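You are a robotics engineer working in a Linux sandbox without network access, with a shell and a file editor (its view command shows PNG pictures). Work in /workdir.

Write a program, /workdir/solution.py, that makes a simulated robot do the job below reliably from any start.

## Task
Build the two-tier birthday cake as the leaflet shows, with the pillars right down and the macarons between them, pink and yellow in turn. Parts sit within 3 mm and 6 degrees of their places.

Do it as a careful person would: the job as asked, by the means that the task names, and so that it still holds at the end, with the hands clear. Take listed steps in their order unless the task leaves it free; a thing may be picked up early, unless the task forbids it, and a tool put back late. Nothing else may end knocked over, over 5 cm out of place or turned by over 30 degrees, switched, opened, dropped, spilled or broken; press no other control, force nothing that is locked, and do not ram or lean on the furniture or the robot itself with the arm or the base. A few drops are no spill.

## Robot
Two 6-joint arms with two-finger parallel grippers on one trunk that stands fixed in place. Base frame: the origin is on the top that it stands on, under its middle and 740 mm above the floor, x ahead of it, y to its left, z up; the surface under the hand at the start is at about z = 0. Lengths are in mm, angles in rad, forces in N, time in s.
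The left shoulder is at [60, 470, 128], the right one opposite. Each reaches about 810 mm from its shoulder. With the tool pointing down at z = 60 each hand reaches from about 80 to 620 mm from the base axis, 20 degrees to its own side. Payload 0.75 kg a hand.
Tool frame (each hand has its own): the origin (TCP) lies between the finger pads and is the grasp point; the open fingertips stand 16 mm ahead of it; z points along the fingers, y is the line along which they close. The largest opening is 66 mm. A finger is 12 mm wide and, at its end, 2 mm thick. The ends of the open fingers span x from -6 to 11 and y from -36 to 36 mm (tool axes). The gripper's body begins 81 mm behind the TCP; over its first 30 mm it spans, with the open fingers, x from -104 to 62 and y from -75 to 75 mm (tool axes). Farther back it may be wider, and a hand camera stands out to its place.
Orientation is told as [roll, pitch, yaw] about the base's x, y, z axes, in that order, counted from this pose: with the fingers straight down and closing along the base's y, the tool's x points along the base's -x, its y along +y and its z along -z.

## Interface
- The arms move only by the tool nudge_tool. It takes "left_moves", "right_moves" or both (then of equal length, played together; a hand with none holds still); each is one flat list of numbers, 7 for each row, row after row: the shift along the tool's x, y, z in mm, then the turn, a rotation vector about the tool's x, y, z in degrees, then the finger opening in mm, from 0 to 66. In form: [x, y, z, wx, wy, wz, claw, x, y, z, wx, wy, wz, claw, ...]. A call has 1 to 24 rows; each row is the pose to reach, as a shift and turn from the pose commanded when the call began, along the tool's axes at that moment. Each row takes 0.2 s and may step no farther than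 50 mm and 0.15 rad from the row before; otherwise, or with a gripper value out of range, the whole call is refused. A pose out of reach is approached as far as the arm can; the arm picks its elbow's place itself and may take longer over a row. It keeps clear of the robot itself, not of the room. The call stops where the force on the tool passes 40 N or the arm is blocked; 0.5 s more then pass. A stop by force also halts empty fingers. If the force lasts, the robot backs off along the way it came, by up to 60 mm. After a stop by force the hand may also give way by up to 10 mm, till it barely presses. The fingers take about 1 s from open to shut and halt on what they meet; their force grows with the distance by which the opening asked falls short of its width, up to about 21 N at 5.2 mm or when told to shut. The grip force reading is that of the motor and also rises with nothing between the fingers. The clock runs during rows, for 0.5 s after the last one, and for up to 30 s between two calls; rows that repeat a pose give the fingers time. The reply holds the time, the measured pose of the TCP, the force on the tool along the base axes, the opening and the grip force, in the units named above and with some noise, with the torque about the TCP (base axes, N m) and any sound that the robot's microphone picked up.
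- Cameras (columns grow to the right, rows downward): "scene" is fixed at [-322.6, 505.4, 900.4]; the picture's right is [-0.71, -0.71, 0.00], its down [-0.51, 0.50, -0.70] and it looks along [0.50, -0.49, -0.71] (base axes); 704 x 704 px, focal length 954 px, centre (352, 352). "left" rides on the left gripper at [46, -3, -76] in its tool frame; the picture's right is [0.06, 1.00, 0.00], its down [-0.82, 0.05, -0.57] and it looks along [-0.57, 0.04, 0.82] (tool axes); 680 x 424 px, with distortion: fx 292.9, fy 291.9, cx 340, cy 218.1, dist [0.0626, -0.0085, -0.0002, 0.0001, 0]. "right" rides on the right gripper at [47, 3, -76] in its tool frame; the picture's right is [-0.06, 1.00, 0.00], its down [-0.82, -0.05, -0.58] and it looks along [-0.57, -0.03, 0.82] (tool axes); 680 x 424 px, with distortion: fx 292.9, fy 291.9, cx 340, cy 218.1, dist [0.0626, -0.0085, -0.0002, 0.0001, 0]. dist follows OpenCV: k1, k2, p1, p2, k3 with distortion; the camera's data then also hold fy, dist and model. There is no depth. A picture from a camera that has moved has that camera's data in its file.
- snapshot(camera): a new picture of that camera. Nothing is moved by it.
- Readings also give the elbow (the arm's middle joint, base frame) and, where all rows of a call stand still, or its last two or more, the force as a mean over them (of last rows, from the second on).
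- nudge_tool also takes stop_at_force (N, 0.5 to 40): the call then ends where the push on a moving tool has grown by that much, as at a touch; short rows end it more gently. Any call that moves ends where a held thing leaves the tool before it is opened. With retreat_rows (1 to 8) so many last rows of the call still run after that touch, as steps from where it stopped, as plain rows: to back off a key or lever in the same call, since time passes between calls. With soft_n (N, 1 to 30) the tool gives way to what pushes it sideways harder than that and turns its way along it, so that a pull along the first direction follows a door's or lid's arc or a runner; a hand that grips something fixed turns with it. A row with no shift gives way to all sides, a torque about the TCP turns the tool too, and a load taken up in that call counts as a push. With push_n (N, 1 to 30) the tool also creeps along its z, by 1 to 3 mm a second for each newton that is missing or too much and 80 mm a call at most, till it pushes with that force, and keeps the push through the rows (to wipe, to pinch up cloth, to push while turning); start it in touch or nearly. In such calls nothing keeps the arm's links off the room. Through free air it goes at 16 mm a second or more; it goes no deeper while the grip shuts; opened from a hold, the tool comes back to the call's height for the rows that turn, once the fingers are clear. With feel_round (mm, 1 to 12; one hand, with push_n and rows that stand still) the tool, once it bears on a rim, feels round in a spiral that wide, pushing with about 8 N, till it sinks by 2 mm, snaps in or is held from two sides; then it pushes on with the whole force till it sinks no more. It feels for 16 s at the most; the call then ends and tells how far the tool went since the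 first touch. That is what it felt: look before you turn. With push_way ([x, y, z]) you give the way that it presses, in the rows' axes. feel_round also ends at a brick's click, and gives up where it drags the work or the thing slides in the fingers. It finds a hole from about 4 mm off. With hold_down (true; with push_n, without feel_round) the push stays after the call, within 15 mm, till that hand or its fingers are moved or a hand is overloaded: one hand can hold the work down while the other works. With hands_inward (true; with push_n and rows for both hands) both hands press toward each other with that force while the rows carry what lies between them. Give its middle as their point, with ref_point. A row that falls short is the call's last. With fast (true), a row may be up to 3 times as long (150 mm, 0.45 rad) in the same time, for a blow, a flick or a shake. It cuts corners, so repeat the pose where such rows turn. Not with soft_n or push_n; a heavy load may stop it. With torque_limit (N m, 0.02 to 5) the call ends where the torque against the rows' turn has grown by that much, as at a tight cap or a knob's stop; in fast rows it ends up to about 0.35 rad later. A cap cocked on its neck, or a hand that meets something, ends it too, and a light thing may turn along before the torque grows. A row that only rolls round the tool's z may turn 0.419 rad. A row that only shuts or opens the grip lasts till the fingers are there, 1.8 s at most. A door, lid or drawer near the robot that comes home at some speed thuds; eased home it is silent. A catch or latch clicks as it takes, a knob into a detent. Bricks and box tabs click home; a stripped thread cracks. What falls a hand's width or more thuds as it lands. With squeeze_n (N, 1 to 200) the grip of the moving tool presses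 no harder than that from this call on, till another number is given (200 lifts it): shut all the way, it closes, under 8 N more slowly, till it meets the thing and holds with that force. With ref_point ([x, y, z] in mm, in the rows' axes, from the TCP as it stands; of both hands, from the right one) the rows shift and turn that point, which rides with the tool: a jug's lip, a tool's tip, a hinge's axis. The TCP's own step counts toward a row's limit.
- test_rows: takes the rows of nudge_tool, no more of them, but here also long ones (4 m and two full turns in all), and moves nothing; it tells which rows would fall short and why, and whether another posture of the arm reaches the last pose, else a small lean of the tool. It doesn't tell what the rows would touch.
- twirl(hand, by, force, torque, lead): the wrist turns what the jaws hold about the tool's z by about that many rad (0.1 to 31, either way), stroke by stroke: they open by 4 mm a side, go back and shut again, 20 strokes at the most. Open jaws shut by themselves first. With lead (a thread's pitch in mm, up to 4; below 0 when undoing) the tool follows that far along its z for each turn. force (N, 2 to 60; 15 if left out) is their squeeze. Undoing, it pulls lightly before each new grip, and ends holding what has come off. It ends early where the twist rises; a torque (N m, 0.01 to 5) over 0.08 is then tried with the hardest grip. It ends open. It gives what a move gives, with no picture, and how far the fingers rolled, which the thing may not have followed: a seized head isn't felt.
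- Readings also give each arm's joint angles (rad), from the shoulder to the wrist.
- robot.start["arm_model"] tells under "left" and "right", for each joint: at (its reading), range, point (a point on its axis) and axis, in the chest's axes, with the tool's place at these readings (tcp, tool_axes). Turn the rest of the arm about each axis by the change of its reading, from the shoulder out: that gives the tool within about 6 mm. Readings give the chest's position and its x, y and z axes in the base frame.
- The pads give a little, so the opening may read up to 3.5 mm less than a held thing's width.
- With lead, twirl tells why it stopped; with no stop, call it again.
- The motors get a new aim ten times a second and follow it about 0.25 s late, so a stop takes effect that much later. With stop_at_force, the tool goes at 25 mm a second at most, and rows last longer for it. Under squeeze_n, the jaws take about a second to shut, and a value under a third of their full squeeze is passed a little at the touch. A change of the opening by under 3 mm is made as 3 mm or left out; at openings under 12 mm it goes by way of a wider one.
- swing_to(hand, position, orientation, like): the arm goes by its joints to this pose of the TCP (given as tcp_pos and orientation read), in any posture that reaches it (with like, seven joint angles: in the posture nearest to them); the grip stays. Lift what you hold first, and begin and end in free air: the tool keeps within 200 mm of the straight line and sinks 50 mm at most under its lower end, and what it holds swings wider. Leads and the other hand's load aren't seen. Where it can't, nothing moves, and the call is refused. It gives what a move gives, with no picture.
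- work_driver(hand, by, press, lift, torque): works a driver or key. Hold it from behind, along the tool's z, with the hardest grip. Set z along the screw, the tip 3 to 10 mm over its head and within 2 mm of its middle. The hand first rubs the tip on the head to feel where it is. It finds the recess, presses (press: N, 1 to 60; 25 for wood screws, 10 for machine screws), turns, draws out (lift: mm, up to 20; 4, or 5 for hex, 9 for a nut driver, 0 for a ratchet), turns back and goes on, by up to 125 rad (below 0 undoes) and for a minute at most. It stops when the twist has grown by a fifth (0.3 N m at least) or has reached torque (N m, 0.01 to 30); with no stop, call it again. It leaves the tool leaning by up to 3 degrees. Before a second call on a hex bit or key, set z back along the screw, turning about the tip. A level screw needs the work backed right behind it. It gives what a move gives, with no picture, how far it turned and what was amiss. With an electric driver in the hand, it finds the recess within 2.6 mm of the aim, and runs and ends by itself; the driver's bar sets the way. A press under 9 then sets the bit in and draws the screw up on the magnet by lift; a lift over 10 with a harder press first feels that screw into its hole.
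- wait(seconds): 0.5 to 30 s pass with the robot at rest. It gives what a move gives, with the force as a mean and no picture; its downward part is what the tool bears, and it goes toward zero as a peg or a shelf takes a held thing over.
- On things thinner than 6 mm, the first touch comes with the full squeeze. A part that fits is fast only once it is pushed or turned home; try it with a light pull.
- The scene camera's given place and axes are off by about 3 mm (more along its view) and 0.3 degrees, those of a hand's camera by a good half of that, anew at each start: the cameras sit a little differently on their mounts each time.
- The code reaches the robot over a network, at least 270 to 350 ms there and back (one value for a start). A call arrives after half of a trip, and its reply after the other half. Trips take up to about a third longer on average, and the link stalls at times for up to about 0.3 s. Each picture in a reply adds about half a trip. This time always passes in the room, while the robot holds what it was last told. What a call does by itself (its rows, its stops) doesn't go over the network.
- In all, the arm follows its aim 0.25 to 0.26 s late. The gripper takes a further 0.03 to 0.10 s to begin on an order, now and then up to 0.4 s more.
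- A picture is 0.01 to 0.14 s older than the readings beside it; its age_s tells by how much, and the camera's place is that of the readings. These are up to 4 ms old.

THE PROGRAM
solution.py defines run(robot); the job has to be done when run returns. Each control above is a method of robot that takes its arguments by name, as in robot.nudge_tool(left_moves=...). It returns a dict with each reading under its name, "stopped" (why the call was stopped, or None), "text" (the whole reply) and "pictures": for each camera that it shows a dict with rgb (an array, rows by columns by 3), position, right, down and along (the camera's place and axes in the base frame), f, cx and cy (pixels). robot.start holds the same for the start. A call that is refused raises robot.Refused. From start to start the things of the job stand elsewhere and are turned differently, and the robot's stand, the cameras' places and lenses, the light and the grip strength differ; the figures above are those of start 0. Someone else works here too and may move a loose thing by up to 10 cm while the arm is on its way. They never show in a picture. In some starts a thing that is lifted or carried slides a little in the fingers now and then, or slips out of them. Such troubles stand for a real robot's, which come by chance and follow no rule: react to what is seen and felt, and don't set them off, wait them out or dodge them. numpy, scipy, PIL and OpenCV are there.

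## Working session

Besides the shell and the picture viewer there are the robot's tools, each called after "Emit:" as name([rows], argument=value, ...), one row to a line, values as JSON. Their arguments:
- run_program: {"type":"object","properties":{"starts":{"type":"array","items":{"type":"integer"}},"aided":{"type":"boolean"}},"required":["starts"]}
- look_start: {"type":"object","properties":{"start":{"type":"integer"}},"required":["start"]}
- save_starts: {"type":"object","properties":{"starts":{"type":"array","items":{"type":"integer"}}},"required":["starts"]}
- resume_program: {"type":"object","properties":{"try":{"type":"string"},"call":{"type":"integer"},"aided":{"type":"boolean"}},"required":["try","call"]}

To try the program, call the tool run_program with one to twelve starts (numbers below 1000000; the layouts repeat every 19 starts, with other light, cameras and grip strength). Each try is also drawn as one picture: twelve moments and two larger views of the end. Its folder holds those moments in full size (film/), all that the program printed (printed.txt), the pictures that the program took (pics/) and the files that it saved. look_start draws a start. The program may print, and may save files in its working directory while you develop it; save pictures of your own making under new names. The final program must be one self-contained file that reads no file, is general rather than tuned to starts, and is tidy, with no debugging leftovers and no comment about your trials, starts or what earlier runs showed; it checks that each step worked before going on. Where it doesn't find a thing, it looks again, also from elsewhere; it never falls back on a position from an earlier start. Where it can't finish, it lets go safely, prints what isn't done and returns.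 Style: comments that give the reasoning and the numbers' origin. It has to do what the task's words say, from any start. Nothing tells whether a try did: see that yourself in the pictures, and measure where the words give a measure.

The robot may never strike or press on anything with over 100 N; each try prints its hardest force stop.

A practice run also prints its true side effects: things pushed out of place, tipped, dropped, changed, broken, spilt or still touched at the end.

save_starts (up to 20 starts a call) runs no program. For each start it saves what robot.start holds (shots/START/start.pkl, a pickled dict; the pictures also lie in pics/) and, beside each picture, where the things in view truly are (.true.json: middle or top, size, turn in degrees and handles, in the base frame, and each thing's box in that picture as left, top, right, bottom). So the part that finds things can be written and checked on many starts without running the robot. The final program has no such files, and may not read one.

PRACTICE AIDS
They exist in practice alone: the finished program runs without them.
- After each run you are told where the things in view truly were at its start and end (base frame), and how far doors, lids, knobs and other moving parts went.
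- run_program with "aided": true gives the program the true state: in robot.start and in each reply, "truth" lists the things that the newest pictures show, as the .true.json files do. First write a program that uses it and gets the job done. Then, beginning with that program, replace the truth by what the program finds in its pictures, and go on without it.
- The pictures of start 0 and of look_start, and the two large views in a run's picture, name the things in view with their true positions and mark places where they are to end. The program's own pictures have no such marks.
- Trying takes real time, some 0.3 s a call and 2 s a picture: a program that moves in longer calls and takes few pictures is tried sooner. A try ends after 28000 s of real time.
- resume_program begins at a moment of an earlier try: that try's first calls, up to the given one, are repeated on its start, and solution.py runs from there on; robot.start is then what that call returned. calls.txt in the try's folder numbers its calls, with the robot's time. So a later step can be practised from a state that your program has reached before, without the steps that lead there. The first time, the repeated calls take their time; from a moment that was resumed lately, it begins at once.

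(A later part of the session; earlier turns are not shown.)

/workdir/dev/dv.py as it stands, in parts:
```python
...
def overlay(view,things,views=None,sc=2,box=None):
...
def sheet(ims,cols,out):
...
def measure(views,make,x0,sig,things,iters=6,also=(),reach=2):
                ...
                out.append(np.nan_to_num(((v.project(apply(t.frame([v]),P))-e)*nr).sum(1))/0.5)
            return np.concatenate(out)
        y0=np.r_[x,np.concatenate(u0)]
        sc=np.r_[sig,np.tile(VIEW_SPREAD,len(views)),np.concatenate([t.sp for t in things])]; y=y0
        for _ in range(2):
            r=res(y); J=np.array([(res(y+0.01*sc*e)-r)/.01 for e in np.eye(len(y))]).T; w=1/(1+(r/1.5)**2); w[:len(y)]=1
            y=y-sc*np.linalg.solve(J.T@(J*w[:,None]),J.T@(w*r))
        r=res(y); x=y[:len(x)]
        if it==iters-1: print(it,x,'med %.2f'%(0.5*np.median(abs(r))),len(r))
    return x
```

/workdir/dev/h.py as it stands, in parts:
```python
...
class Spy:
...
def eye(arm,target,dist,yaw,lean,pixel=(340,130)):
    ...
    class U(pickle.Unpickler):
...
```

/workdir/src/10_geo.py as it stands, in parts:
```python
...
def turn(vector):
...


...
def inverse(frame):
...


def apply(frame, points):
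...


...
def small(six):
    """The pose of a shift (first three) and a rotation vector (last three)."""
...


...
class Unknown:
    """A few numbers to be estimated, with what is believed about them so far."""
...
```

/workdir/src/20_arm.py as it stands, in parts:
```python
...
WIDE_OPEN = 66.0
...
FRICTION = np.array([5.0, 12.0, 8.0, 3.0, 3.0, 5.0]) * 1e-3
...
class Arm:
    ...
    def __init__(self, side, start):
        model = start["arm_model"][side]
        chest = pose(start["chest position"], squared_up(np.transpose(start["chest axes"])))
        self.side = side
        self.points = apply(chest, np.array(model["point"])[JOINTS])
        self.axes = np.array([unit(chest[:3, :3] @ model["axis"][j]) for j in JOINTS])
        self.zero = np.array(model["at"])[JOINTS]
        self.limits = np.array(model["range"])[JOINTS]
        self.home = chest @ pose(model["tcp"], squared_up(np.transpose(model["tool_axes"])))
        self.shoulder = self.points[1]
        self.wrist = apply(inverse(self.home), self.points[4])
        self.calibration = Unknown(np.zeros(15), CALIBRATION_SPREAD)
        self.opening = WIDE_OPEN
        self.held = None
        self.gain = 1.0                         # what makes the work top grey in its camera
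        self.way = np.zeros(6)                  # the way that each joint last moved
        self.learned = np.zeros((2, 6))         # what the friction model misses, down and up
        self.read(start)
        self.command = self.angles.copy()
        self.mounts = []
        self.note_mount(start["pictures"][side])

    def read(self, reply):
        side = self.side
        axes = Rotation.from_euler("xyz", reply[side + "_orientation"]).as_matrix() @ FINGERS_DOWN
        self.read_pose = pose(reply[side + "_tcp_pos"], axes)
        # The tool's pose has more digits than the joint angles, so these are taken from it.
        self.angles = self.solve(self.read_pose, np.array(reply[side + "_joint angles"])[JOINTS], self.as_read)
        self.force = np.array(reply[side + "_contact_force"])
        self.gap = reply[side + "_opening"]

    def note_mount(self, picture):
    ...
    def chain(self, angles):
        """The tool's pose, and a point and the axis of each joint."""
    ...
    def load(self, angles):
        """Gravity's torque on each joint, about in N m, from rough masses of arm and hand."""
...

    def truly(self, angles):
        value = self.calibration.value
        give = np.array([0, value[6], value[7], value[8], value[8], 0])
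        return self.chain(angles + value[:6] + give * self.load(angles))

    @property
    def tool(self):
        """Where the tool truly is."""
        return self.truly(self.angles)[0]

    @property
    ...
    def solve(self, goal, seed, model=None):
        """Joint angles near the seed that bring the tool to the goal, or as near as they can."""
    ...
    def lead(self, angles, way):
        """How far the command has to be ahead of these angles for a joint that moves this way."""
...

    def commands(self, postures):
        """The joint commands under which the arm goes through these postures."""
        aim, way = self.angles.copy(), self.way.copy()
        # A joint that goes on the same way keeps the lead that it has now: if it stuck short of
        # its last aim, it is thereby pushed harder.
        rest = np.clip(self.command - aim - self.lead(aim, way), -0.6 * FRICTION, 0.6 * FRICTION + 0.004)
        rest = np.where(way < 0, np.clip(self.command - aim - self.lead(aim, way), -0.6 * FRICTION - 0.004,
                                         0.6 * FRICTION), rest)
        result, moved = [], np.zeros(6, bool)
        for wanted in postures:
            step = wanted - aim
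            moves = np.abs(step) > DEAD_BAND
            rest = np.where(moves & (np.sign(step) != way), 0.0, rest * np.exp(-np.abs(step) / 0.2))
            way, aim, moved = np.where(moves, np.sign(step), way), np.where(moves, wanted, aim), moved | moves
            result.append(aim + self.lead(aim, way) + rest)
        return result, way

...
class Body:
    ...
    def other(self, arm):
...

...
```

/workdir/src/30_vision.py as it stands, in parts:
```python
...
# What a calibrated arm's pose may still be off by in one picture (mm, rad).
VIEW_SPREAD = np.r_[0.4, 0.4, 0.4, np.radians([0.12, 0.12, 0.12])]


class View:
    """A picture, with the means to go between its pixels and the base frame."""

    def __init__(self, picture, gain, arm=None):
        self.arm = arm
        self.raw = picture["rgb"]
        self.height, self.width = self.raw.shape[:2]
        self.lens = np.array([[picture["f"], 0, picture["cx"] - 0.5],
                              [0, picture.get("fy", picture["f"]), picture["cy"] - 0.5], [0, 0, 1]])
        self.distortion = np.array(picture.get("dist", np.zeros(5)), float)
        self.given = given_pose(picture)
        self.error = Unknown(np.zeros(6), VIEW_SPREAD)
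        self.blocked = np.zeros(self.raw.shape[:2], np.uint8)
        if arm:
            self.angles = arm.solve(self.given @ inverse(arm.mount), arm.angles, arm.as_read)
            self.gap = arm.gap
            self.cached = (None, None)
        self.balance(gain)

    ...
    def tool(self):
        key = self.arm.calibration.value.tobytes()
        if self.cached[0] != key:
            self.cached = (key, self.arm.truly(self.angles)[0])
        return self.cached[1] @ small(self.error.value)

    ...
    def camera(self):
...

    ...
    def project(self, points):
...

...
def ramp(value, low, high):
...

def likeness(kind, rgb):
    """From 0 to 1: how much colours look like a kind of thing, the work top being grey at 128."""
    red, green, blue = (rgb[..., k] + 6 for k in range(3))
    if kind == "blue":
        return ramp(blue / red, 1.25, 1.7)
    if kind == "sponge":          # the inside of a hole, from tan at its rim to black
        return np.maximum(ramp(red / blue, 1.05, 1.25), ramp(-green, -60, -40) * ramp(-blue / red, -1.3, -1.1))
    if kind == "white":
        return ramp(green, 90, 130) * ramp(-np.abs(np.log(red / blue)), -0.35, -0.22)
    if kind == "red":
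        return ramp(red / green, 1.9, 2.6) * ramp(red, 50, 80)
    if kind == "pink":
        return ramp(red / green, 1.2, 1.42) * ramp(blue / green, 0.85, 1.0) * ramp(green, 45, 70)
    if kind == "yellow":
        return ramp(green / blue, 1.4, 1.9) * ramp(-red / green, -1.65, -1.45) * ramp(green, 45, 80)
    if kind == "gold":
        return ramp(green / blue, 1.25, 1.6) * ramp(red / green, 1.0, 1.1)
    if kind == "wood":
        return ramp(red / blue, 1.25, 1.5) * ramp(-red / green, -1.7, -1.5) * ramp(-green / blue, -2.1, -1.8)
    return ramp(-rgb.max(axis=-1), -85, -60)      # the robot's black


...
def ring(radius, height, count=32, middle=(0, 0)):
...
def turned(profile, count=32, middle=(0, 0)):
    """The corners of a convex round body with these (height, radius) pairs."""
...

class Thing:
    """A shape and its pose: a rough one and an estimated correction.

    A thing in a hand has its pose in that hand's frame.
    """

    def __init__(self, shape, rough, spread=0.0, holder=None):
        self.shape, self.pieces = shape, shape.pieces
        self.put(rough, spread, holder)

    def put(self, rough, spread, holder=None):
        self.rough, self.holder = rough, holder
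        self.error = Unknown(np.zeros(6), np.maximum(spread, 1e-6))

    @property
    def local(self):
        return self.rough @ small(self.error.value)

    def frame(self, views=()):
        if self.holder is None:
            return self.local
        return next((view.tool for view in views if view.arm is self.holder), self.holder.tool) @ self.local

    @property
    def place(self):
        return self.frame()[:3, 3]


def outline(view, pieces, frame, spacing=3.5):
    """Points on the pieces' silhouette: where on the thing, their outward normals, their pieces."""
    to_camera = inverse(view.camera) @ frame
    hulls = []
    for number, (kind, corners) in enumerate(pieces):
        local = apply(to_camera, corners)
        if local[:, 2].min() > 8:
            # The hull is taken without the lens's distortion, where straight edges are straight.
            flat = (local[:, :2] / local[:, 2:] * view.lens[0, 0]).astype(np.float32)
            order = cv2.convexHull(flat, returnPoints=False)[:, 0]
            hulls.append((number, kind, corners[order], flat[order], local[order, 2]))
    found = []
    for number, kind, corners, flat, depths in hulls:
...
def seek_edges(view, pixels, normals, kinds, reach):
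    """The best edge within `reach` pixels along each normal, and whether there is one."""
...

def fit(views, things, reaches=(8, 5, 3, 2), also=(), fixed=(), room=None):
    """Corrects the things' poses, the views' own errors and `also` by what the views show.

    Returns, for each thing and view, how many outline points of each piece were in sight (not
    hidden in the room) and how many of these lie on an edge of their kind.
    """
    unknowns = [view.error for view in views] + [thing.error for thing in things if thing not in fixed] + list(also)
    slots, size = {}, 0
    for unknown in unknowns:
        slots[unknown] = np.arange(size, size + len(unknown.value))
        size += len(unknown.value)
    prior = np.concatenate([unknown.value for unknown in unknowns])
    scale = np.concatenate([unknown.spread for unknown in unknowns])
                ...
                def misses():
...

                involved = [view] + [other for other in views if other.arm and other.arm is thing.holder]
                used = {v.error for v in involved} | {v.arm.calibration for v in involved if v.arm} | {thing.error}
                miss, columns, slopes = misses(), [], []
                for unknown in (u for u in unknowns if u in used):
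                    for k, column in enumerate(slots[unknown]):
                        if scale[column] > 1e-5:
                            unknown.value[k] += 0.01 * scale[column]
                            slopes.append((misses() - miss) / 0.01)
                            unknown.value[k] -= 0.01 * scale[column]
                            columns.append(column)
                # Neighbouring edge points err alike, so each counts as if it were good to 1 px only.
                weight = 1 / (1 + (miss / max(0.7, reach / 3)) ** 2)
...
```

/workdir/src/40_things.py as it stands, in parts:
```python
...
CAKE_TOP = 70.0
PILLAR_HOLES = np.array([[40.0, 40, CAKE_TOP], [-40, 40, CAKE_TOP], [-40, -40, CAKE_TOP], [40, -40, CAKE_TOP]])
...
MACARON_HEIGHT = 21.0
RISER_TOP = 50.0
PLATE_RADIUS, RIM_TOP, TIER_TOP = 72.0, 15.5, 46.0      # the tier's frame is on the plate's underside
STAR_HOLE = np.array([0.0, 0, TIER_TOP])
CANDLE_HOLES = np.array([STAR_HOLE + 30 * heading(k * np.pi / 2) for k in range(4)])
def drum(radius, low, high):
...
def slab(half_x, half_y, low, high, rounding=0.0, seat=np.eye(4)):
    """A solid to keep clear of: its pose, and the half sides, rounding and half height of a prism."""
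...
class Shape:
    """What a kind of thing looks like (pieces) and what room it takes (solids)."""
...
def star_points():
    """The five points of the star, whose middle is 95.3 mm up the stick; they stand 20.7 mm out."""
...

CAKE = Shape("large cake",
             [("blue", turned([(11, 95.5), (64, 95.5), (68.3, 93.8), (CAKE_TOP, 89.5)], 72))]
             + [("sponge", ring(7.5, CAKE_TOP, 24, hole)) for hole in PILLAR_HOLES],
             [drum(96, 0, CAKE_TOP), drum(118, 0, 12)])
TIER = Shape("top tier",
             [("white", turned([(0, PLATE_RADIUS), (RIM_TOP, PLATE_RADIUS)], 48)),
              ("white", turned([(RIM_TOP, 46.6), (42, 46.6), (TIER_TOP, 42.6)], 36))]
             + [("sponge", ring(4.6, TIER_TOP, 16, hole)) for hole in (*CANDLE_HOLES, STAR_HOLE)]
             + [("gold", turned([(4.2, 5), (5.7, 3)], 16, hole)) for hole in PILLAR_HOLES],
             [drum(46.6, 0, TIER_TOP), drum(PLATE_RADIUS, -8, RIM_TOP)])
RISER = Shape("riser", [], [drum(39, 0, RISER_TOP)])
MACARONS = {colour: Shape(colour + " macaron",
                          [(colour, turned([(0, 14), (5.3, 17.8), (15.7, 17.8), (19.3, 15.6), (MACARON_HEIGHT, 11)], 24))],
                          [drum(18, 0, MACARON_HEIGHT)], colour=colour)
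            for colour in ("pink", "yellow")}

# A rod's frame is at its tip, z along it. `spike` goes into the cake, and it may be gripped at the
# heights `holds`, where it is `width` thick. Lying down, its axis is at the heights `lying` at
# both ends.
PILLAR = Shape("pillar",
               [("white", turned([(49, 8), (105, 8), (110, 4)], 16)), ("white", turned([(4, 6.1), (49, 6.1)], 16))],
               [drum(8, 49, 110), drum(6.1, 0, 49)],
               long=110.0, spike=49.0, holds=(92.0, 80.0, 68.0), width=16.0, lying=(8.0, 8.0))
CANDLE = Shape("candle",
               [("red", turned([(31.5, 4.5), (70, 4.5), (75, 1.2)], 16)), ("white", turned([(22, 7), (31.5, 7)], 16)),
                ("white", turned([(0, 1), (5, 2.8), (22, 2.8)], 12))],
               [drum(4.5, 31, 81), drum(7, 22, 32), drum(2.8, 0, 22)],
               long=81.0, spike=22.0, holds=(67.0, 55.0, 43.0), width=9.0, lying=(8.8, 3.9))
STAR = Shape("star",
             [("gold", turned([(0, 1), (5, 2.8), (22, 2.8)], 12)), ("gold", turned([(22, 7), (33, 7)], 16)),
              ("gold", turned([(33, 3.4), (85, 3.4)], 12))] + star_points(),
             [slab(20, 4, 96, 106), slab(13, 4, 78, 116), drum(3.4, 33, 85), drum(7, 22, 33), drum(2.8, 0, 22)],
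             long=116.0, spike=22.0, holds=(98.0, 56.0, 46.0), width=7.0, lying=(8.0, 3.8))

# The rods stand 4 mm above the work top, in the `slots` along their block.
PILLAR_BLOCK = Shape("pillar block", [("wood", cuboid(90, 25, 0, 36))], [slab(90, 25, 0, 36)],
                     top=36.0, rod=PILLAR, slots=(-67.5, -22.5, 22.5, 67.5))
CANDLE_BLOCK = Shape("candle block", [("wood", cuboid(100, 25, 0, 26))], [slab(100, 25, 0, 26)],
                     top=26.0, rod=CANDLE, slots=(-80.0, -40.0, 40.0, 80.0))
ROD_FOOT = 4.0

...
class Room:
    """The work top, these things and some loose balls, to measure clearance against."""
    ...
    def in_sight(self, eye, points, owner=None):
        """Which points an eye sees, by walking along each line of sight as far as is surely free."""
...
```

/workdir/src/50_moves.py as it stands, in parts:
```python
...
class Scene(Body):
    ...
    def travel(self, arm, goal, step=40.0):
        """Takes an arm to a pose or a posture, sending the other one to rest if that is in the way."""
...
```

View /workdir/start0/pics/000_scene.png

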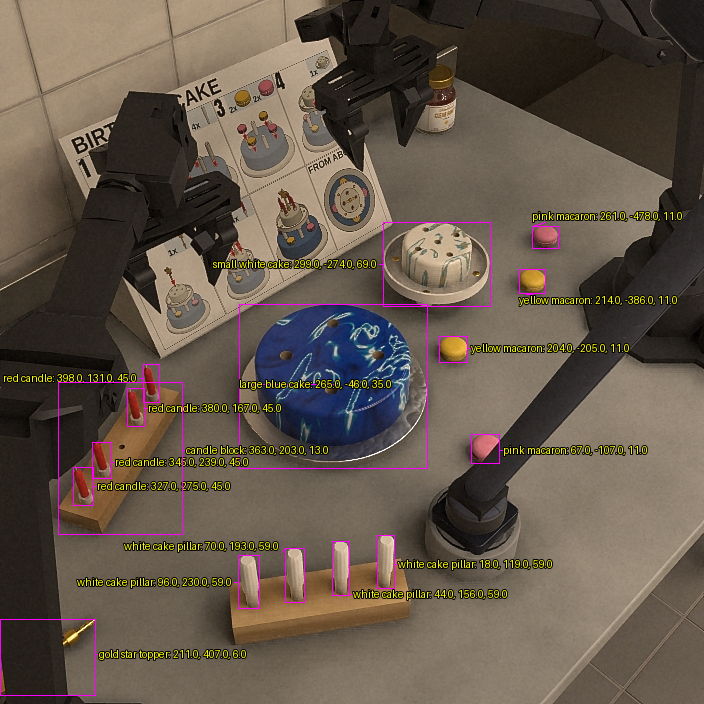

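```bash
cd /workdir/dev && cat > b1.py <<'EOF'
from dv import *
S,V,T=load('/workdir/runs/009_start3/log.pkl')
ims=[]
for vs,F in V['pick'][:4]:
    v=vs[0]; t=Thing(PILLAR,F); c=v.project(apply(F,[0,0,70.])); 
    x,y=int(c[0]),int(c[1]); box=(max(0,x-90),max(0,y-130),max(0,x-90)+180,max(0,y-130)+260)
    ims.append(overlay(v,[t],sc=2,box=box))
for vs,F in V['held']:
    v=vs[0]; t=Thing(PILLAR,v.tool@F); c=v.project(apply(v.tool@F,[0,0,70.])); 
    x,y=int(c[0]),int(c[1]); box=(max(0,x-90),max(0,y-130),max(0,x-90)+180,max(0,y-130)+260)
    ims.append(overlay(v,[t],sc=2,box=box))
for vs,F,C in V['ins'][:1]:
  for v in vs:
    t=Thing(PILLAR,F); c=v.project(apply(F,[0,0,50.])); 
    x,y=int(c[0]),int(c[1]); box=(max(0,x-90),max(0,y-130),max(0,x-90)+180,max(0,y-130)+260)
    ims.append(overlay(v,[t,Thing(CAKE,C)],sc=2,box=box))
sheet(ims,4,'/workdir/v/a.png')
EOF
python3 b1.py; cat ../runs/009_start3/dbg.txt | head -80
```

```text
cake [331.62  19.78   0.  ] 0.962671905697446
[-0.18 -0.13 -0.32 -0.58  0.66  2.74] [-0.45 -0.51 10.36] [-0.52 -0.41 -1.48] [ 0.05 -0.26 -0.09]
[-0.03 -0.28 -0.27 -0.02 -0.26 -2.74] [ 0.28 -0.25  4.02] [-0.53  1.24 -0.04] [-0.23 -0.09  0.08]
CAL calls 30 54.8
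grip 9.499175583349501 [ 0.  0. 68.] 29.999999999999996
rod [168.78 224.16   4.03] 0.5824175824175825 [-0.3  -0.14  0.  ]
rod [167.35 225.01   3.05] 0.26956521739130435 [ 0.41 -0.07  0.  ]
at         l t67.8 miss [-0.26  0.41 -1.3 ] [ 0.35 -0.15 -0.07] dq [ 2.91  3.3   1.18 -3.85 -1.36  4.22] q [ 1.03  0.17  1.98  0.18  1.5  -2.9 ] F [ 1.5 -1.2  0.5] gap 32.0
settled    l t67.8 miss [-0.26  0.41 -1.3 ] [ 0.35 -0.15 -0.07] dq [ 2.91  3.3   1.18 -3.85 -1.36  4.22] q [ 1.03  0.17  1.98  0.18  1.5  -2.9 ] F [ 1.5 -1.2  0.5] gap 32.0
shut       l t69.2 miss [-0.66 -0.09 -1.71] [ 0.05 -0.03 -0.01] dq [ 2.22  2.6   3.1   0.18 -5.55  1.3 ] q [ 1.03  0.17  1.98  0.18  1.49 -2.9 ] F [ 0.8 -0.2  2.8] gap 14.5
32.6
lifted     l t71.5 miss [-1.35 -0.15 53.93] [-0.06 -0.04 -0.24] dq [  4.52 -84.66 -88.18   0.8  169.    30.  ] q [ 1.03  0.08  1.89  0.19  1.67 -2.87] F [ 0.2  0.9 -2.7] gap 14.5
in hand [-2.49 -0.88  0.06] [-1.18  0.96  0.15] 0.34814814814814815
hover tip-hole [ 0.45 -0.45 13.71] axis [ 1.45 -1.8 ] slip [-1.36 -0.22  0.06] [-0.51  2.36  0.12] agree 0.47 0.85 cake [331.01  20.68   0.  ] verr [0.41 0.11 0.07] [-0.15 -0.03 -0.71] true [([371.0, -20.0, 137.0], 0)]
[ 0.16 -0.38 -0.46]
near tip-hole [ 0.75 -1.31  4.38] axis [-1.47  1.73] slip [1.49 0.01 0.39] [ 0.22 -2.42  0.09] agree 0.48 0.83 cake [331.08  21.27   0.  ] verr [ 0.24 -0.26 -0.01] [-0.33 -0.31 -0.55] true [([369.0, -18.0, 128.0], 2)]
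[0.49 0.09 0.57]
h-3        l t102.9 miss [ 0.58 -0.14  1.04] [ 0.11 -0.03  0.05] dq [-0.17  1.55 -6.47 -1.96  6.28  0.95] q [ 1.01  0.45  1.33 -0.02  0.82 -0.04] F [ 0.5 -0.7  0.6] gap 14.5
    cmd-read [-2.78 -2.52  7.01] None 
h-8        l t104.6 miss [-0.4  -0.03  0.11] [-0.09 -0.14 -0.08] dq [ 0.87 -2.12  4.02 -1.14 -4.52 -0.21] q [ 1.01  0.45  1.35 -0.02  0.8  -0.04] F [ 1.  -1.4  1.1] gap 14.5
    cmd-read [-2.28 -2.42  6.94] None 
h-16       l t106.2 miss [-0.2   0.48  1.37] [-0.43 -0.1   0.01] dq [-1.07 -6.61  8.64  3.5  -9.42 -1.72] q [ 1.01  0.45  1.37 -0.02  0.77 -0.04] F [-0.2 -0.9  0.2] gap 14.5
    cmd-read [3.31 0.41 5.57] None 
h-26       l t107.9 miss [ 0.05  0.05 -0.62] [-0.06  0.05 -0.09] dq [-0.96  0.27  1.86  3.44 -2.65 -3.86] q [ 1.01  0.47  1.38 -0.02  0.75 -0.04] F [ 0.8 -0.6  1.1] gap 14.5
    cmd-read [-1.63 -3.63  6.26] None 
in tip-hole [ -1.19   2.25 -26.17] axis [ 1.55 -2.94] slip [-2.48  0.2   0.51] [0.17 3.32 0.14] agree 0.37 0.69 cake [330.82  21.13   0.  ] verr [ 0.16  0.   -0.05] [-0.34 -0.09 -0.54] true [([369.0, -18.0, 97.0], 0)]
h-36       l t110.6 miss [ 0.38 -0.85 -0.43] [-0.04  0.13 -0.13] dq [-0.99  3.79 -5.04  5.35  1.74 -5.66] q [ 1.01  0.48  1.4  -0.02  0.72 -0.04] F [-0.3  0.2  0.9] gap 14.5
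    cmd-read [-1.85 -2.73  6.31] None 
h-44       l t112.2 miss [-0.18 -0.04 -0.14] [ 0.25 -0.05  0.05] dq [ 1.64  1.45 -3.03 -5.64  4.93  4.63] q [ 1.01  0.49  1.41 -0.03  0.71 -0.03] F [ 0.8 -1.   0.9] gap 14.5
    cmd-read [-1.88 -2.92  6.73] None 
h-49       l t113.3 miss [-0.38 -0.4   0.24] [-0.05  0.01  0.14] dq [ 1.44 -0.03 -0.6  -2.3   0.2   5.47] q [ 1.01  0.49  1.42 -0.03  0.69 -0.03] F [-0.4 -0.7  1.1] gap 14.5
    cmd-read [4.04 0.99 6.5 ] None 
in tip-hole [  1.91   1.33 -48.81] axis [-0.6  -2.09] slip [2.53 2.68 0.14] [ 1.31 -1.83 -0.16] agree 0.21 0.74 cake [330.94  20.82   0.  ] verr [ 0.55 -0.02  0.22] [-0.2  -0.14 -0.63] true [([369.0, -18.0, 75.0], 0)]
h-53       l t115.4 miss [0.62 0.06 0.03] [-0.09  0.1   0.25] dq [-1.09  0.75 -1.24  0.58  0.12  3.57] q [ 1.01  0.5   1.43 -0.03  0.68 -0.03] F [-0.8 -0.4  0.6] gap 14.5
    cmd-read [3.43 0.92 6.48] None 
h-57       l t116.6 miss [ 0.14 -0.48  1.42] [-0.25 -0.21  0.19] dq [ 1.29 -2.49  1.26 -5.07 -4.19  7.66] q [ 1.01  0.5   1.44 -0.03  0.66 -0.02] F [ 0.8 -0.9  1. ] gap 14.5
    cmd-read [-3.07 -2.65  5.07] None 
h-61       l t117.8 miss [ 0.32 -1.21  3.5 ] [-0.37 -0.21 -0.25] dq [-0.28 -3.6  -3.61  4.32 -0.4  -7.18] q [ 1.01  0.5   1.44 -0.02  0.65 -0.04] F [-1.1  0.5  7. ] gap 14.5
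    cmd-read [2.32 2.14 1.62] None 
in tip-hole [  2.05   0.76 -57.59] axis [-1.08 -1.12] slip [-0.37 -0.46  0.51] [-0.09 -0.61 -0.01] agree 0.16 0.25 cake [331.37  20.05   0.  ] verr [-0.02  0.03 -0.07] [-0.18  0.03 -0.13] true [([370.0, -19.0, 66.0], 1)]
[([191.0, 356.0, 59.0], 0, [4.0, 114.0]), ([184.0, 312.0, 59.0], 0, [4.0, 114.0]), ([176.0, 267.0, 59.0], 0, [4.0, 114.0]), ([369.0, -19.0, 67.0], 0, [12.0, 122.0])] [{'name': 'large blue cake', 'centre': [328.0, 19.0, 35.0], 'size': [236.0, 236.0, 70.0], 'yaw': -87.0, 'tilt': 0, 'foot_top_z': [0.0, 70.0]}]
grip 9.443683523628742 [ 0.  0. 68.] 29.999999999999996
rod [176.79 267.52   4.7 ] 0.6847826086956522 [-0.1  -0.23  0.  ]
rod [176.54 268.19   4.61] 0.3697478991596639 [-0.06 -0.28  0.  ]
at         l t142.4 miss [-0.48 -0.1  -0.61] [ 0.19 -0.05 -0.08] dq [ 3.14  2.08  0.3  -1.43 -0.54  2.9 ] q [ 0.94  0.09  2.09  0.14  1.49 -2.97] F [-0.1 -0.2  1. ] gap 31.5
settled    l t142.4 miss [-0.48 -0.1  -0.61] [ 0.19 -0.05 -0.08] dq [ 3.14  2.08  0.3  -1.43 -0.54  2.9 ] q [ 0.94  0.09  2.09  0.14  1.49 -2.97] F [-0.1 -0.2  1. ] gap 31.5
shut       l t143.6 miss [-1.08 -0.5  -1.22] [0.2  0.18 0.01] dq [ 3.22  4.87  0.29  2.11 -0.87  2.37] q [ 0.94  0.09  2.09  0.14  1.49 -2.97] F [ 0.5 -0.1  2.2] gap 14.5
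33.1
lifted     l t145.8 miss [-1.41 -0.69 54.05] [-0.1   0.12 -0.44] dq [  5.59 -88.88 -93.11   1.64 180.82  20.06] q [ 0.95 -0.01  2.    0.14  1.67 -2.96] F [ 0.   0.  -1.7] gap 14.5
in hand [-0.23  0.31 -1.3 ] [0.23 1.35 0.02] 0.3383458646616541
hover tip-hole [ 2.83 -3.1  15.72] axis [-0.93  1.8 ] slip [ 1.06  1.44 -1.72] [ 0.72 -1.37  0.1 ] agree 0.49 0.74 cake [331.32  20.86   0.  ] verr [-0.08 -0.01  0.06] [-0.23 -0.04 -0.28] true [([293.0, -23.0, 140.0], 1)]
[-0.07  0.47 -0.68]
near tip-hole [ 0.31 -0.72  5.01] axis [0.28 0.48] slip [0.03 0.15 0.3 ] [ 0.06 -0.22  0.17] agree 0.45 0.71 cake [331.35  21.     0.  ] verr [-0.04  0.06  0.04] [-0.29  0.01 -0.3 ] true [([292.0, -22.0, 129.0], 2)]
[-0.35  0.7  -1.01]
h-6        l t165.9 miss [0.2  0.37 0.7 ] [-0.1   0.27  0.28] dq [-1.73 -1.51  0.54  3.6   1.06  3.08] q [ 1.03  0.37  1.46  0.34  0.88 -0.68] F [0.7 0.4 0.4] gap 14.5
    cmd-read [-2.69 -2.76  4.69] None 
h-30       l t168.2 miss [ 0.56 -0.83  1.91] [-0.29 -0.1   0.23] dq [ 0.25 -1.8  -2.   -0.48 -2.72  4.14] q [ 1.04  0.39  1.5   0.35  0.81 -0.7 ] F [ 0.8 -1.6  0.9] gap 14.5
    cmd-read [-3.5  -2.21  2.96] None 
h-52       l t170.2 miss [ 0.43 -0.63  0.51] [-0.03 -0.12  0.1 ] dq [ 0.81  0.71 -2.75 -3.5  -0.62  4.25] q [ 1.04  0.42  1.54  0.37  0.75 -0.73] F [ 1.9 -1.   2.8] gap 14.5
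    cmd-read [-3.71 -1.73  2.72] None 
h-56       l t171.2 miss [ 0.53 -0.66  1.81] [ 0.02 -0.12 -0.19] dq [-0.16  0.45 -7.36 -2.92  6.67 -0.17] q [ 1.04  0.42  1.54  0.38  0.75 -0.75] F [-2.3  0.4  4.1] gap 14.5
    cmd-read [1.63 1.61 1.  ] None 
in tip-hole [  1.9   -1.65 -53.61] axis [-1.25  0.23] slip [0.66 1.42 0.95] [ 1.17 -0.3   0.04] agree 0.14 0.61 cake [331.57  21.19   0.  ] verr [ 0.05 -0.11  0.12] [-0.08 -0.09 -0.18] true [([291.0, -23.0, 69.0], 2)]
[([191.0, 356.0, 59.0], 0, [4.0, 114.0]), ([183.0, 311.0, 59.0], 0, [4.0, 114.0]), ([290.0, -22.0, 67.0], 0, [12.0, 122.0]), ([369.0, -19.0, 67.0], 0, [12.0, 122.0])] [{'name': 'large blue cake', 'centre': [328.0, 19.0, 35.0], 'size': [236.0, 236.0, 70.0], 'yaw': -87.0, 'tilt': 0, 'foot_top_z': [0.0, 70.0]}]
```

View /workdir/v/a.png

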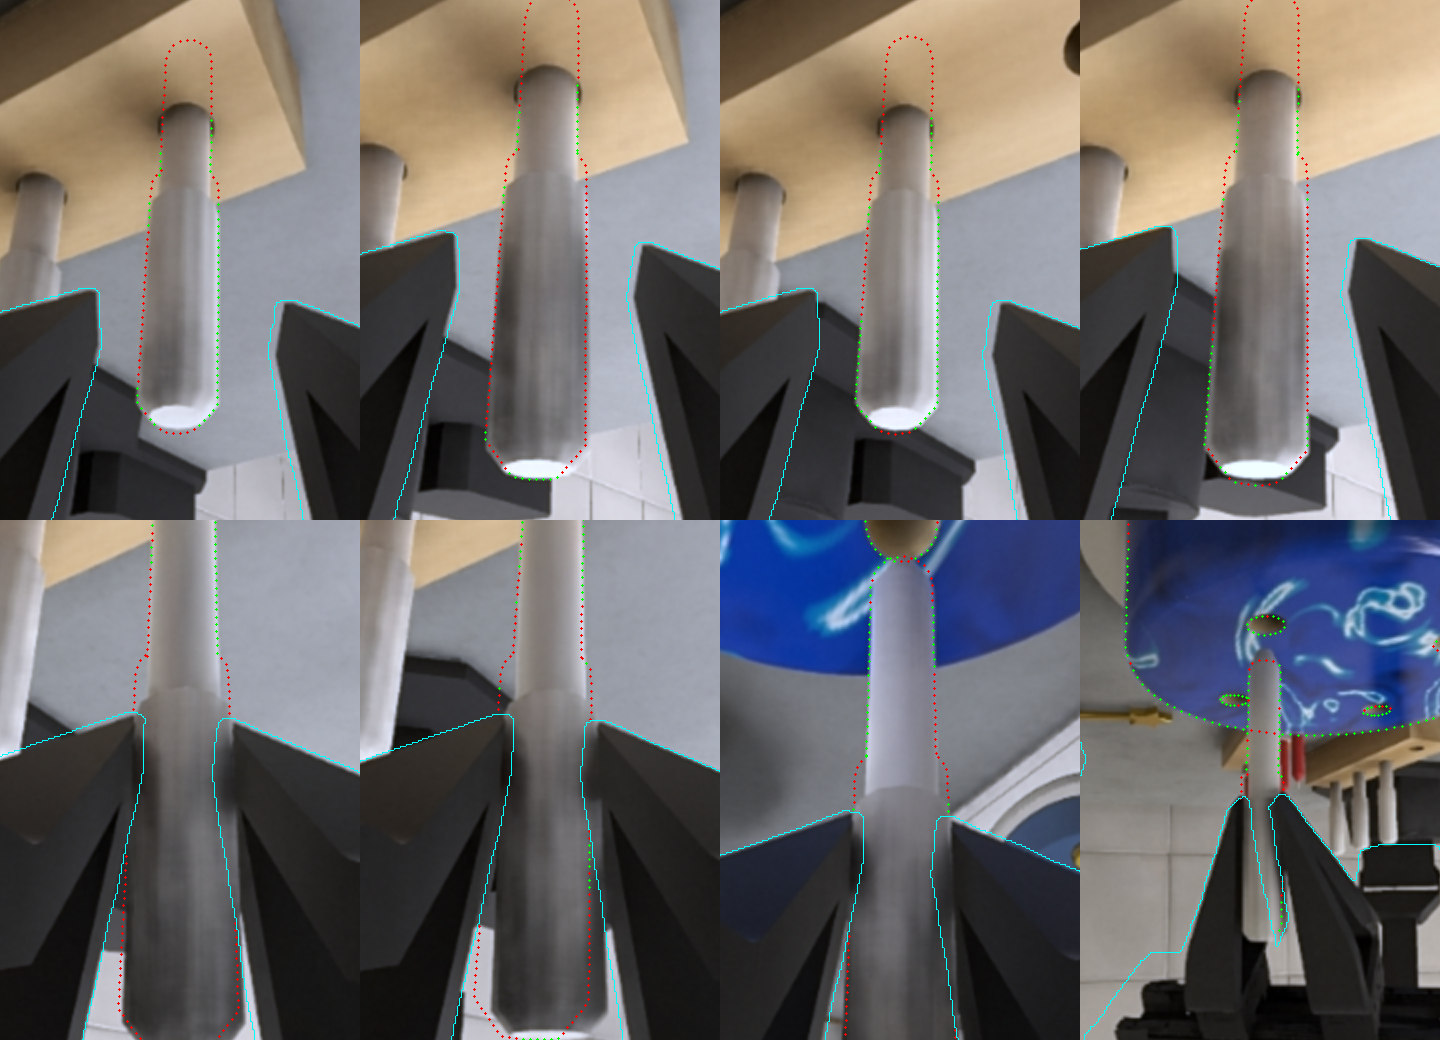

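```bash
cd /workdir && python3 - <<'EOF'
import re
p='src/30_vision.py'; s=open(p).read()
s=s.replace('''    if kind == "white":
        step = ramp(inner[..., 1] / (outer[..., 1] + 6), 1.03, 1.15)
        return likeness(kind, inner) * np.maximum(step, 1 - likeness(kind, outer))
''','''    if kind == "white":           # in the hand's shadow it is darker than the work top, but has no hue
        hue = np.log((inner[..., 0] + 6) / (inner[..., 2] + 6))
        return ramp(inner[..., 1], 35, 60) * ramp(-np.abs(hue), -0.42, -0.28)
''')
open(p,'w').write(s)
EOF
cd dev && cat >> dv.py <<'EOF'
def measure2(groups,make,x0,sig,iters=6,reach=2,room=None,vs=1):
    """groups: list of (views, things); shape numbers x shared"""
    x=np.array(x0,float); views=[v for g in groups for v in g[0]]; things=list({id(t):t for g in groups for t in g[1]}.values())
    for it in range(iters):
        make(x); M=[]
        for gv,gt in groups:
          for v in gv:
            for t in gt:
                fr=t.frame([v]); pts,nr,num=outline(v,t.pieces,fr)
                if room is not None and len(pts): ok=room.in_sight(v.camera[:3,3],apply(fr,pts),t); pts,nr,num=pts[ok],nr[ok],num[ok]
                if len(pts)<5: continue
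                e,g=seek_edges(v,v.project(apply(fr,pts)),nr,np.array([t.pieces[n][0] for n in num]),reach if it>1 else 2*reach)
                W=[]
                for p,n in zip(pts[g],num[g]):
                    C=t.pieces[n][1]; D=C-p; d=np.linalg.norm(D,axis=1)+1e-9; U=D/d[:,None]; G=U@U.T; G=G+1e-6*(d[:,None]+d[None]); a,b=np.unravel_index(G.argmin(),G.shape); W.append((n,a,b,d[a]/(d[a]+d[b])))
                if W: M.append((v,t,W,nr[g],e[g]))
        us=[v.error for v in views]+[t.error for t in things]
        u0=[u.value.copy() for u in us]
        def res(y):
            make(y[:len(x)]); out=[(y[:len(x)]-x0)/sig]
            for k,u in enumerate(us):
                u.value=y[len(x)+6*k:len(x)+6*k+6].copy(); out.append(u.value/(VIEW_SPREAD*vs if k<len(views) else things[k-len(views)].sp))
            for v,t,W,nr,e in M:
                off=np.r_[0,np.cumsum([len(p[1]) for p in t.pieces])]; C=np.vstack([p[1] for p in t.pieces]); W=np.array(W); n=W[:,0].astype(int)
                P=C[off[n]+W[:,1].astype(int)]*(1-W[:,3:])+C[off[n]+W[:,2].astype(int)]*W[:,3:]
                out.append(np.nan_to_num(((v.project(apply(t.frame([v]),P))-e)*nr).sum(1))/0.5)
            return np.concatenate(out)
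        y=np.r_[x,np.concatenate(u0)]
        sc=np.r_[sig,np.tile(VIEW_SPREAD,len(views)),np.concatenate([t.sp for t in things])]
        for _ in range(2):
            r=res(y); J=np.array([(res(y+0.01*sc*e)-r)/.01 for e in np.eye(len(y))]).T; w=1/(1+(r/1.5)**2); w[:len(y)]=1
            y=y-sc*np.linalg.solve(J.T@(J*w[:,None]),J.T@(w*r))
        r=res(y); x=y[:len(x)]
        if it==iters-1: print(it,x,'med %.2f'%(0.5*np.median(abs(r))),len(r))
    return x
def cut(v,things,centre,w=180,h=260,sc=2,views=None):
    c=v.project(np.array(centre,float)); x,y=int(np.clip(c[0]-w/2,0,v.width-w)),int(np.clip(c[1]-h/2,0,v.height-h))
    return overlay(v,things,views,sc=sc,box=(x,y,x+w,y+h))
EOF
cat > b2.py <<'EOF'
from dv import *
S,V,T=load('/workdir/runs/009_start3/log.pkl')
G=[]
def mk(F,sp):
    t=Thing(PILLAR,F); t.sp=np.array(sp); return t
for k in (0,2):
    t=mk(V['pick'][k][1],[2,2,.3,.01,.01,1e-6]); t.rough[2,3]=4; t.rough[:3,:3]=np.eye(3); G.append((V['pick'][k][0]+V['pick'][k+1][0],[t]))
for i in (0,1,5,6):
    vs,F,C=V['ins'][i]; G.append((vs,[mk(F,[2,2,2,.03,.03,1e-6])]))
def make(x):
    P=[("white",turned([(x[0],x[1]),(x[2],x[1]),(110,x[3])],24)),("white",turned([(0,x[4]),(x[5],x[6]),(x[0],x[6])],24))]
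    for g in G: g[1][0].pieces=P
room=Room([Thing(PILLAR_BLOCK,S.blocks[0].frame())])
x=measure2(G,make,[57,7.6,106,5,1.5,8,6],np.array([3,1,3,2,1,4,1.]),room=room)
ims=[]
for vs,(t,) in G:
    print(t.place,np.degrees(t.frame()[:2,2]))
    for v in vs: ims.append(cut(v,[t],apply(t.frame(),[0,0,55])))
sheet(ims[:8],4,'/workdir/v/a.png')
EOF
python3 b2.py
```

```text
5 [ 57.51   7.88 106.97   5.35   3.54   6.01   6.19] med 0.26 1114
[168.47 224.22   3.49] [ 0.68 -0.75]
[175.4  268.68   3.58] [ 0.73 -0.58]
[374.18 -18.46  83.24] [ 1.15 -0.89]
[374.08 -18.08  74.  ] [-2.28  2.34]
[296.27 -24.09  85.62] [-0.13  1.13]
[293.51 -21.31  74.8 ] [ 1.18 -0.44]
```

View /workdir/v/a.png

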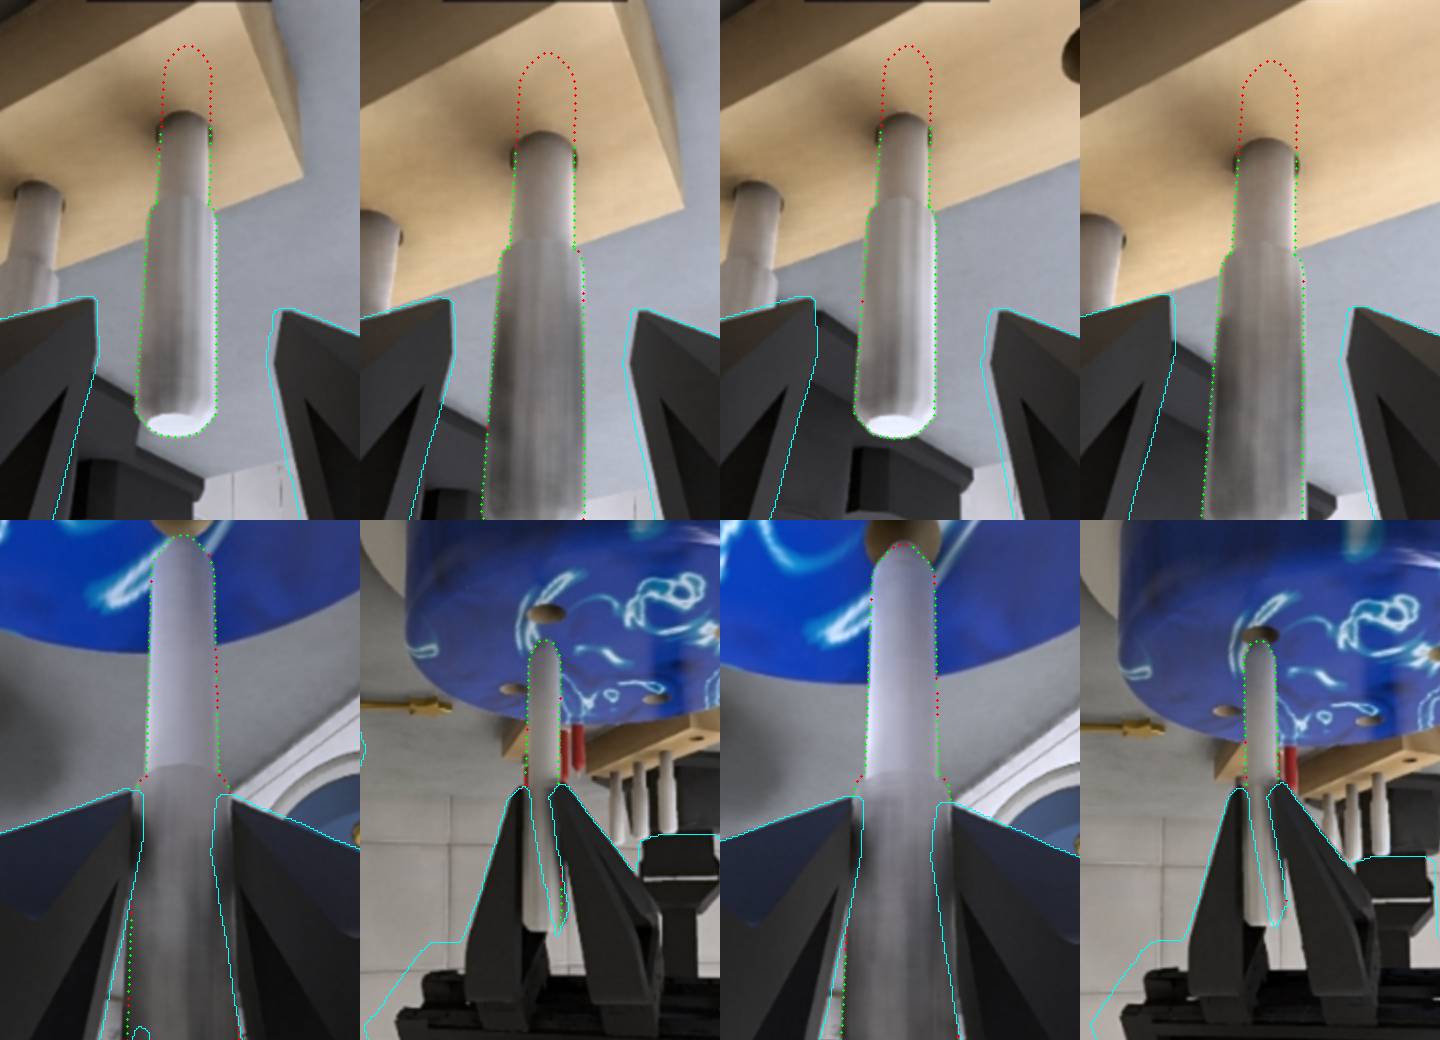

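```bash
cd /workdir
python3 - <<'EOF'
def sub(p,a,b,n=1):
    s=open(p).read(); assert s.count(a)>=1,(p,a); open(p,'w').write(s.replace(a,b) if n==0 else s.replace(a,b,n))
A='src/20_arm.py'
sub(A,'''        self.opening = WIDE_OPEN
''','''        self.bias = np.zeros(6)                 # what the last picture showed beyond the calibration
        self.opening = WIDE_OPEN
''')
sub(A,'''    def truly(self, angles):
        value = self.calibration.value
        give = np.array([0, value[6], value[7], value[8], value[8], 0])
        return self.chain(angles + value[:6] + give * self.load(angles))

    @property
    def tool(self):
        """Where the tool truly is."""
        return self.truly(self.angles)[0]
''','''    def calibrated(self, angles):
        value = self.calibration.value
        give = np.array([0, value[6], value[7], value[8], value[8], 0])
        return self.chain(angles + value[:6] + give * self.load(angles))

    def truly(self, angles):
        tool, points, lines = self.calibrated(angles)
        return tool @ small(self.bias), points, lines

    @property
    def tool(self):
        """Where the tool truly is."""
        return self.truly(self.angles)[0]

    def frame(self, views=()):
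        """The tool's pose as the arm's own view among these has it."""
        own = [view for view in views if view.arm is self]
        return own[0].tool if own else self.tool
''')
sub(A,'''        self.gap = reply[side + "_opening"]
''','''        # Around a held thing the pads give, and the fingers stand wider than they read.
        self.gap = max(reply[side + "_opening"], self.held.shape.width + 1 if self.held else 0)
        self.read_gap = reply[side + "_opening"]
''')
sub(A,'''        rest = np.clip(self.command - aim - self.lead(aim, way), -0.6 * FRICTION, 0.6 * FRICTION + 0.004)
        rest = np.where(way < 0, np.clip(self.command - aim - self.lead(aim, way), -0.6 * FRICTION - 0.004,
                                         0.6 * FRICTION), rest)
        result, moved = [], np.zeros(6, bool)
''','''        rest = np.clip(self.command - aim - self.lead(aim, way),
                       -0.6 * FRICTION - 0.004 * (way < 0), 0.6 * FRICTION + 0.004 * (way >= 0))
        result = []
''')
sub(A,'''            way, aim, moved = np.where(moves, np.sign(step), way), np.where(moves, wanted, aim), moved | moves
''','''            way, aim = np.where(moves, np.sign(step), way), np.where(moves, wanted, aim)
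''')
V='src/30_vision.py'
sub(V,'''        self.error = Unknown(np.zeros(6), VIEW_SPREAD)
''','''        self.error = Unknown(arm.bias if arm else np.zeros(6), VIEW_SPREAD)
''')
sub(V,"self.arm.truly(self.angles)[0])","self.arm.calibrated(self.angles)[0])")
sub(V,"VIEW_SPREAD = np.r_[0.4, 0.4, 0.4, np.radians([0.12, 0.12, 0.12])]","VIEW_SPREAD = np.r_[0.7, 0.7, 0.7, np.radians([0.15, 0.15, 0.15])]")
s=open(V).read()
a=s.index('class Thing:'); b=s.index('def outline(')
s=s[:a]+'''class Thing:
    """A shape and its pose: a rough one and an estimated correction.

    A thing that a hand holds, or that sits in another thing, has its pose in that holder's frame.
    """

    def __init__(self, shape, frame, holder=None):
        self.shape, self.pieces = shape, shape.pieces
        self.put(frame, holder)

    def put(self, frame, holder=None):
        self.holder = holder
        self.rough = inverse(holder.frame()) @ frame if holder else frame
        self.error = Unknown(np.zeros(6), SURE)

    def doubt(self, spread, axes=np.eye(3), pivot=(0, 0, 0)):
        """Keeps the pose, but lets it shift along these axes, and turn about them through its point `pivot`."""
        self.rough = self.local
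        lever = np.eye(6)
        lever[:3, 3:] = np.cross(np.eye(3), pivot)
        ways = lever @ np.kron(np.eye(2), self.frame()[:3, :3].T @ axes)
        self.error = Unknown(np.zeros(6), SURE)
        self.error.cov += ways @ np.diag(np.square(spread, dtype=float)) @ ways.T
        return self

    @property
    def local(self):
        return self.rough @ small(self.error.value)

    @property
    def holders(self):
        """What it rides on, and what that rides on in turn."""
        return [self.holder] + getattr(self.holder, "holders", []) if self.holder else []

    def frame(self, views=()):
        return self.holder.frame(views) @ self.local if self.holder else self.local

    @property
    def place(self):
        return self.frame()[:3, 3]


'''+s[b:]
s=s.replace('''

class View:''','''SURE = np.r_[0.01, 0.01, 0.01, 1e-4, 1e-4, 1e-4]


class View:''',1)
s=s.replace('''def fit(views, things, reaches=(8, 5, 3, 2), also=(), fixed=(), room=None):''','''def fit(views, things, reaches=(8, 5, 3, 2), also=(), room=None):''')
s=s.replace("[thing.error for thing in things if thing not in fixed]","[thing.error for thing in things]")
s=s.replace('''                involved = [view] + [other for other in views if other.arm and other.arm is thing.holder]
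                used = {v.error for v in involved} | {v.arm.calibration for v in involved if v.arm} | {thing.error}
''','''                involved = [view] + [other for other in views if other.arm is thing.holder is not None][:1]
                used = {v.error for v in involved} | {v.arm.calibration for v in involved if v.arm}
                used |= {other.error for other in [thing] + thing.holders if other in things}
''')
s=s.replace('''                        if scale[column] > 1e-5:
                            unknown.value[k] += 0.01 * scale[column]
                            slopes.append((misses() - miss) / 0.01)
                            unknown.value[k] -= 0.01 * scale[column]
                            columns.append(column)
''','''                        unknown.value[k] += 0.01 * scale[column]
                        slopes.append((misses() - miss) / 0.01)
                        unknown.value[k] -= 0.01 * scale[column]
                        columns.append(column)
''')
open(V,'w').write(s)
T='src/40_things.py'
s=open(T).read()
a=s.index('CAKE = Shape('); b=s.index('# The rods stand 4 mm')
s=s[:a]+'''CAKE = Shape("large cake",
             [("blue", turned([(11, 95.5), (64, 95.5), (68.3, 93.8), (CAKE_TOP, 89.5)], 72))]
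             + [("sponge", ring(7.5, CAKE_TOP, 24, hole)) for hole in PILLAR_HOLES],
             [drum(96, 0, CAKE_TOP), drum(118, 0, 12)])
RISER = Shape("riser", [], [drum(39, 0, RISER_TOP)])

# Of the parts: each is the same again after a turn of `spin` degrees about its z. It goes `spike`
# deep into its seat, and is `width` thick where it is gripped.
TIER = Shape("top tier",
             [("white", turned([(0, PLATE_RADIUS), (RIM_TOP, PLATE_RADIUS)], 48)),
              ("white", turned([(RIM_TOP, 46.6), (42, 46.6), (TIER_TOP, 42.6)], 36))]
             + [("sponge", ring(4.6, TIER_TOP, 16, hole)) for hole in (*CANDLE_HOLES, STAR_HOLE)]
             + [("gold", turned([(4.2, 5), (5.7, 3)], 16, hole)) for hole in PILLAR_HOLES],
             [drum(46.6, 0, TIER_TOP), drum(PLATE_RADIUS, -8, RIM_TOP)],
             spin=90, spike=8.0, width=3.5)
MACARONS = {colour: Shape(colour + " macaron",
                          [(colour, turned([(0, 14), (5.3, 17.8), (15.7, 17.8), (19.3, 15.6), (MACARON_HEIGHT, 11)], 24))],
                          [drum(18, 0, MACARON_HEIGHT)], spin=15, spike=0.0, width=35.6)
            for colour in ("pink", "yellow")}

# A rod's frame is at its tip, z along it; it may be gripped at the heights `holds`. Lying down, its
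# axis is at the heights `lying` at both ends.
PILLAR = Shape("pillar",
               [("white", turned([(58, 7.9), (107, 7.9), (110, 5.3)], 20)),
                ("white", turned([(0, 3.4), (6, 6.15), (58, 6.15)], 20))],
               [drum(8, 58, 110), drum(6.1, 0, 58)],
               spin=15, spike=58.0, width=16.0, long=110.0, holds=(78.0, 92.0), lying=(8.0, 8.0))
CANDLE = Shape("candle",
               [("red", turned([(31.5, 4.5), (70, 4.5), (75, 1.2)], 16)), ("white", turned([(22, 7), (31.5, 7)], 16)),
                ("white", turned([(0, 1), (5, 2.8), (22, 2.8)], 12))],
               [drum(4.5, 31, 81), drum(7, 22, 32), drum(2.8, 0, 22)],
               spin=15, spike=22.0, width=9.0, long=81.0, holds=(43.0, 55.0, 67.0), lying=(8.8, 3.9))
STAR = Shape("star",
             [("gold", turned([(0, 1), (5, 2.8), (22, 2.8)], 12)), ("gold", turned([(22, 7), (33, 7)], 16)),
              ("gold", turned([(33, 3.4), (85, 3.4)], 12))] + star_points(),
             [slab(20, 4, 96, 106), slab(13, 4, 78, 116), drum(3.4, 33, 85), drum(7, 22, 33), drum(2.8, 0, 22)],
             spin=180, spike=22.0, width=7.0, long=116.0, holds=(46.0, 56.0, 98.0), lying=(8.0, 3.8))
RODS = (PILLAR, CANDLE, STAR)

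'''+s[b:]
open(T,'w').write(s)
EOF
grep -n "spread\|Thing(" src/*.py | head -40
```

```text
src/10_geo.py:97:    def __init__(self, value, spread):
src/10_geo.py:99:        self.loosen(spread)
src/10_geo.py:101:    def loosen(self, spread):
src/10_geo.py:102:        self.cov = np.diag(np.broadcast_to(np.square(spread, dtype=float), self.value.shape))
src/10_geo.py:105:    def spread(self):
src/30_vision.py:154:    def doubt(self, spread, axes=np.eye(3), pivot=(0, 0, 0)):
src/30_vision.py:161:        self.error.cov += ways @ np.diag(np.square(spread, dtype=float)) @ ways.T
src/30_vision.py:254:    scale = np.concatenate([unknown.spread for unknown in unknowns])
src/50_moves.py:35:        self.things = [Thing(ROBOT, np.eye(4))]
src/55_grips.py:13:    room = Room([Thing(shape, pose(1000 * UP))])
src/70_skills.py:20:        fingers = Thing(ends, np.eye(4), [0.3, 0.05, 0.3, 0, 0, 0], arm)
```

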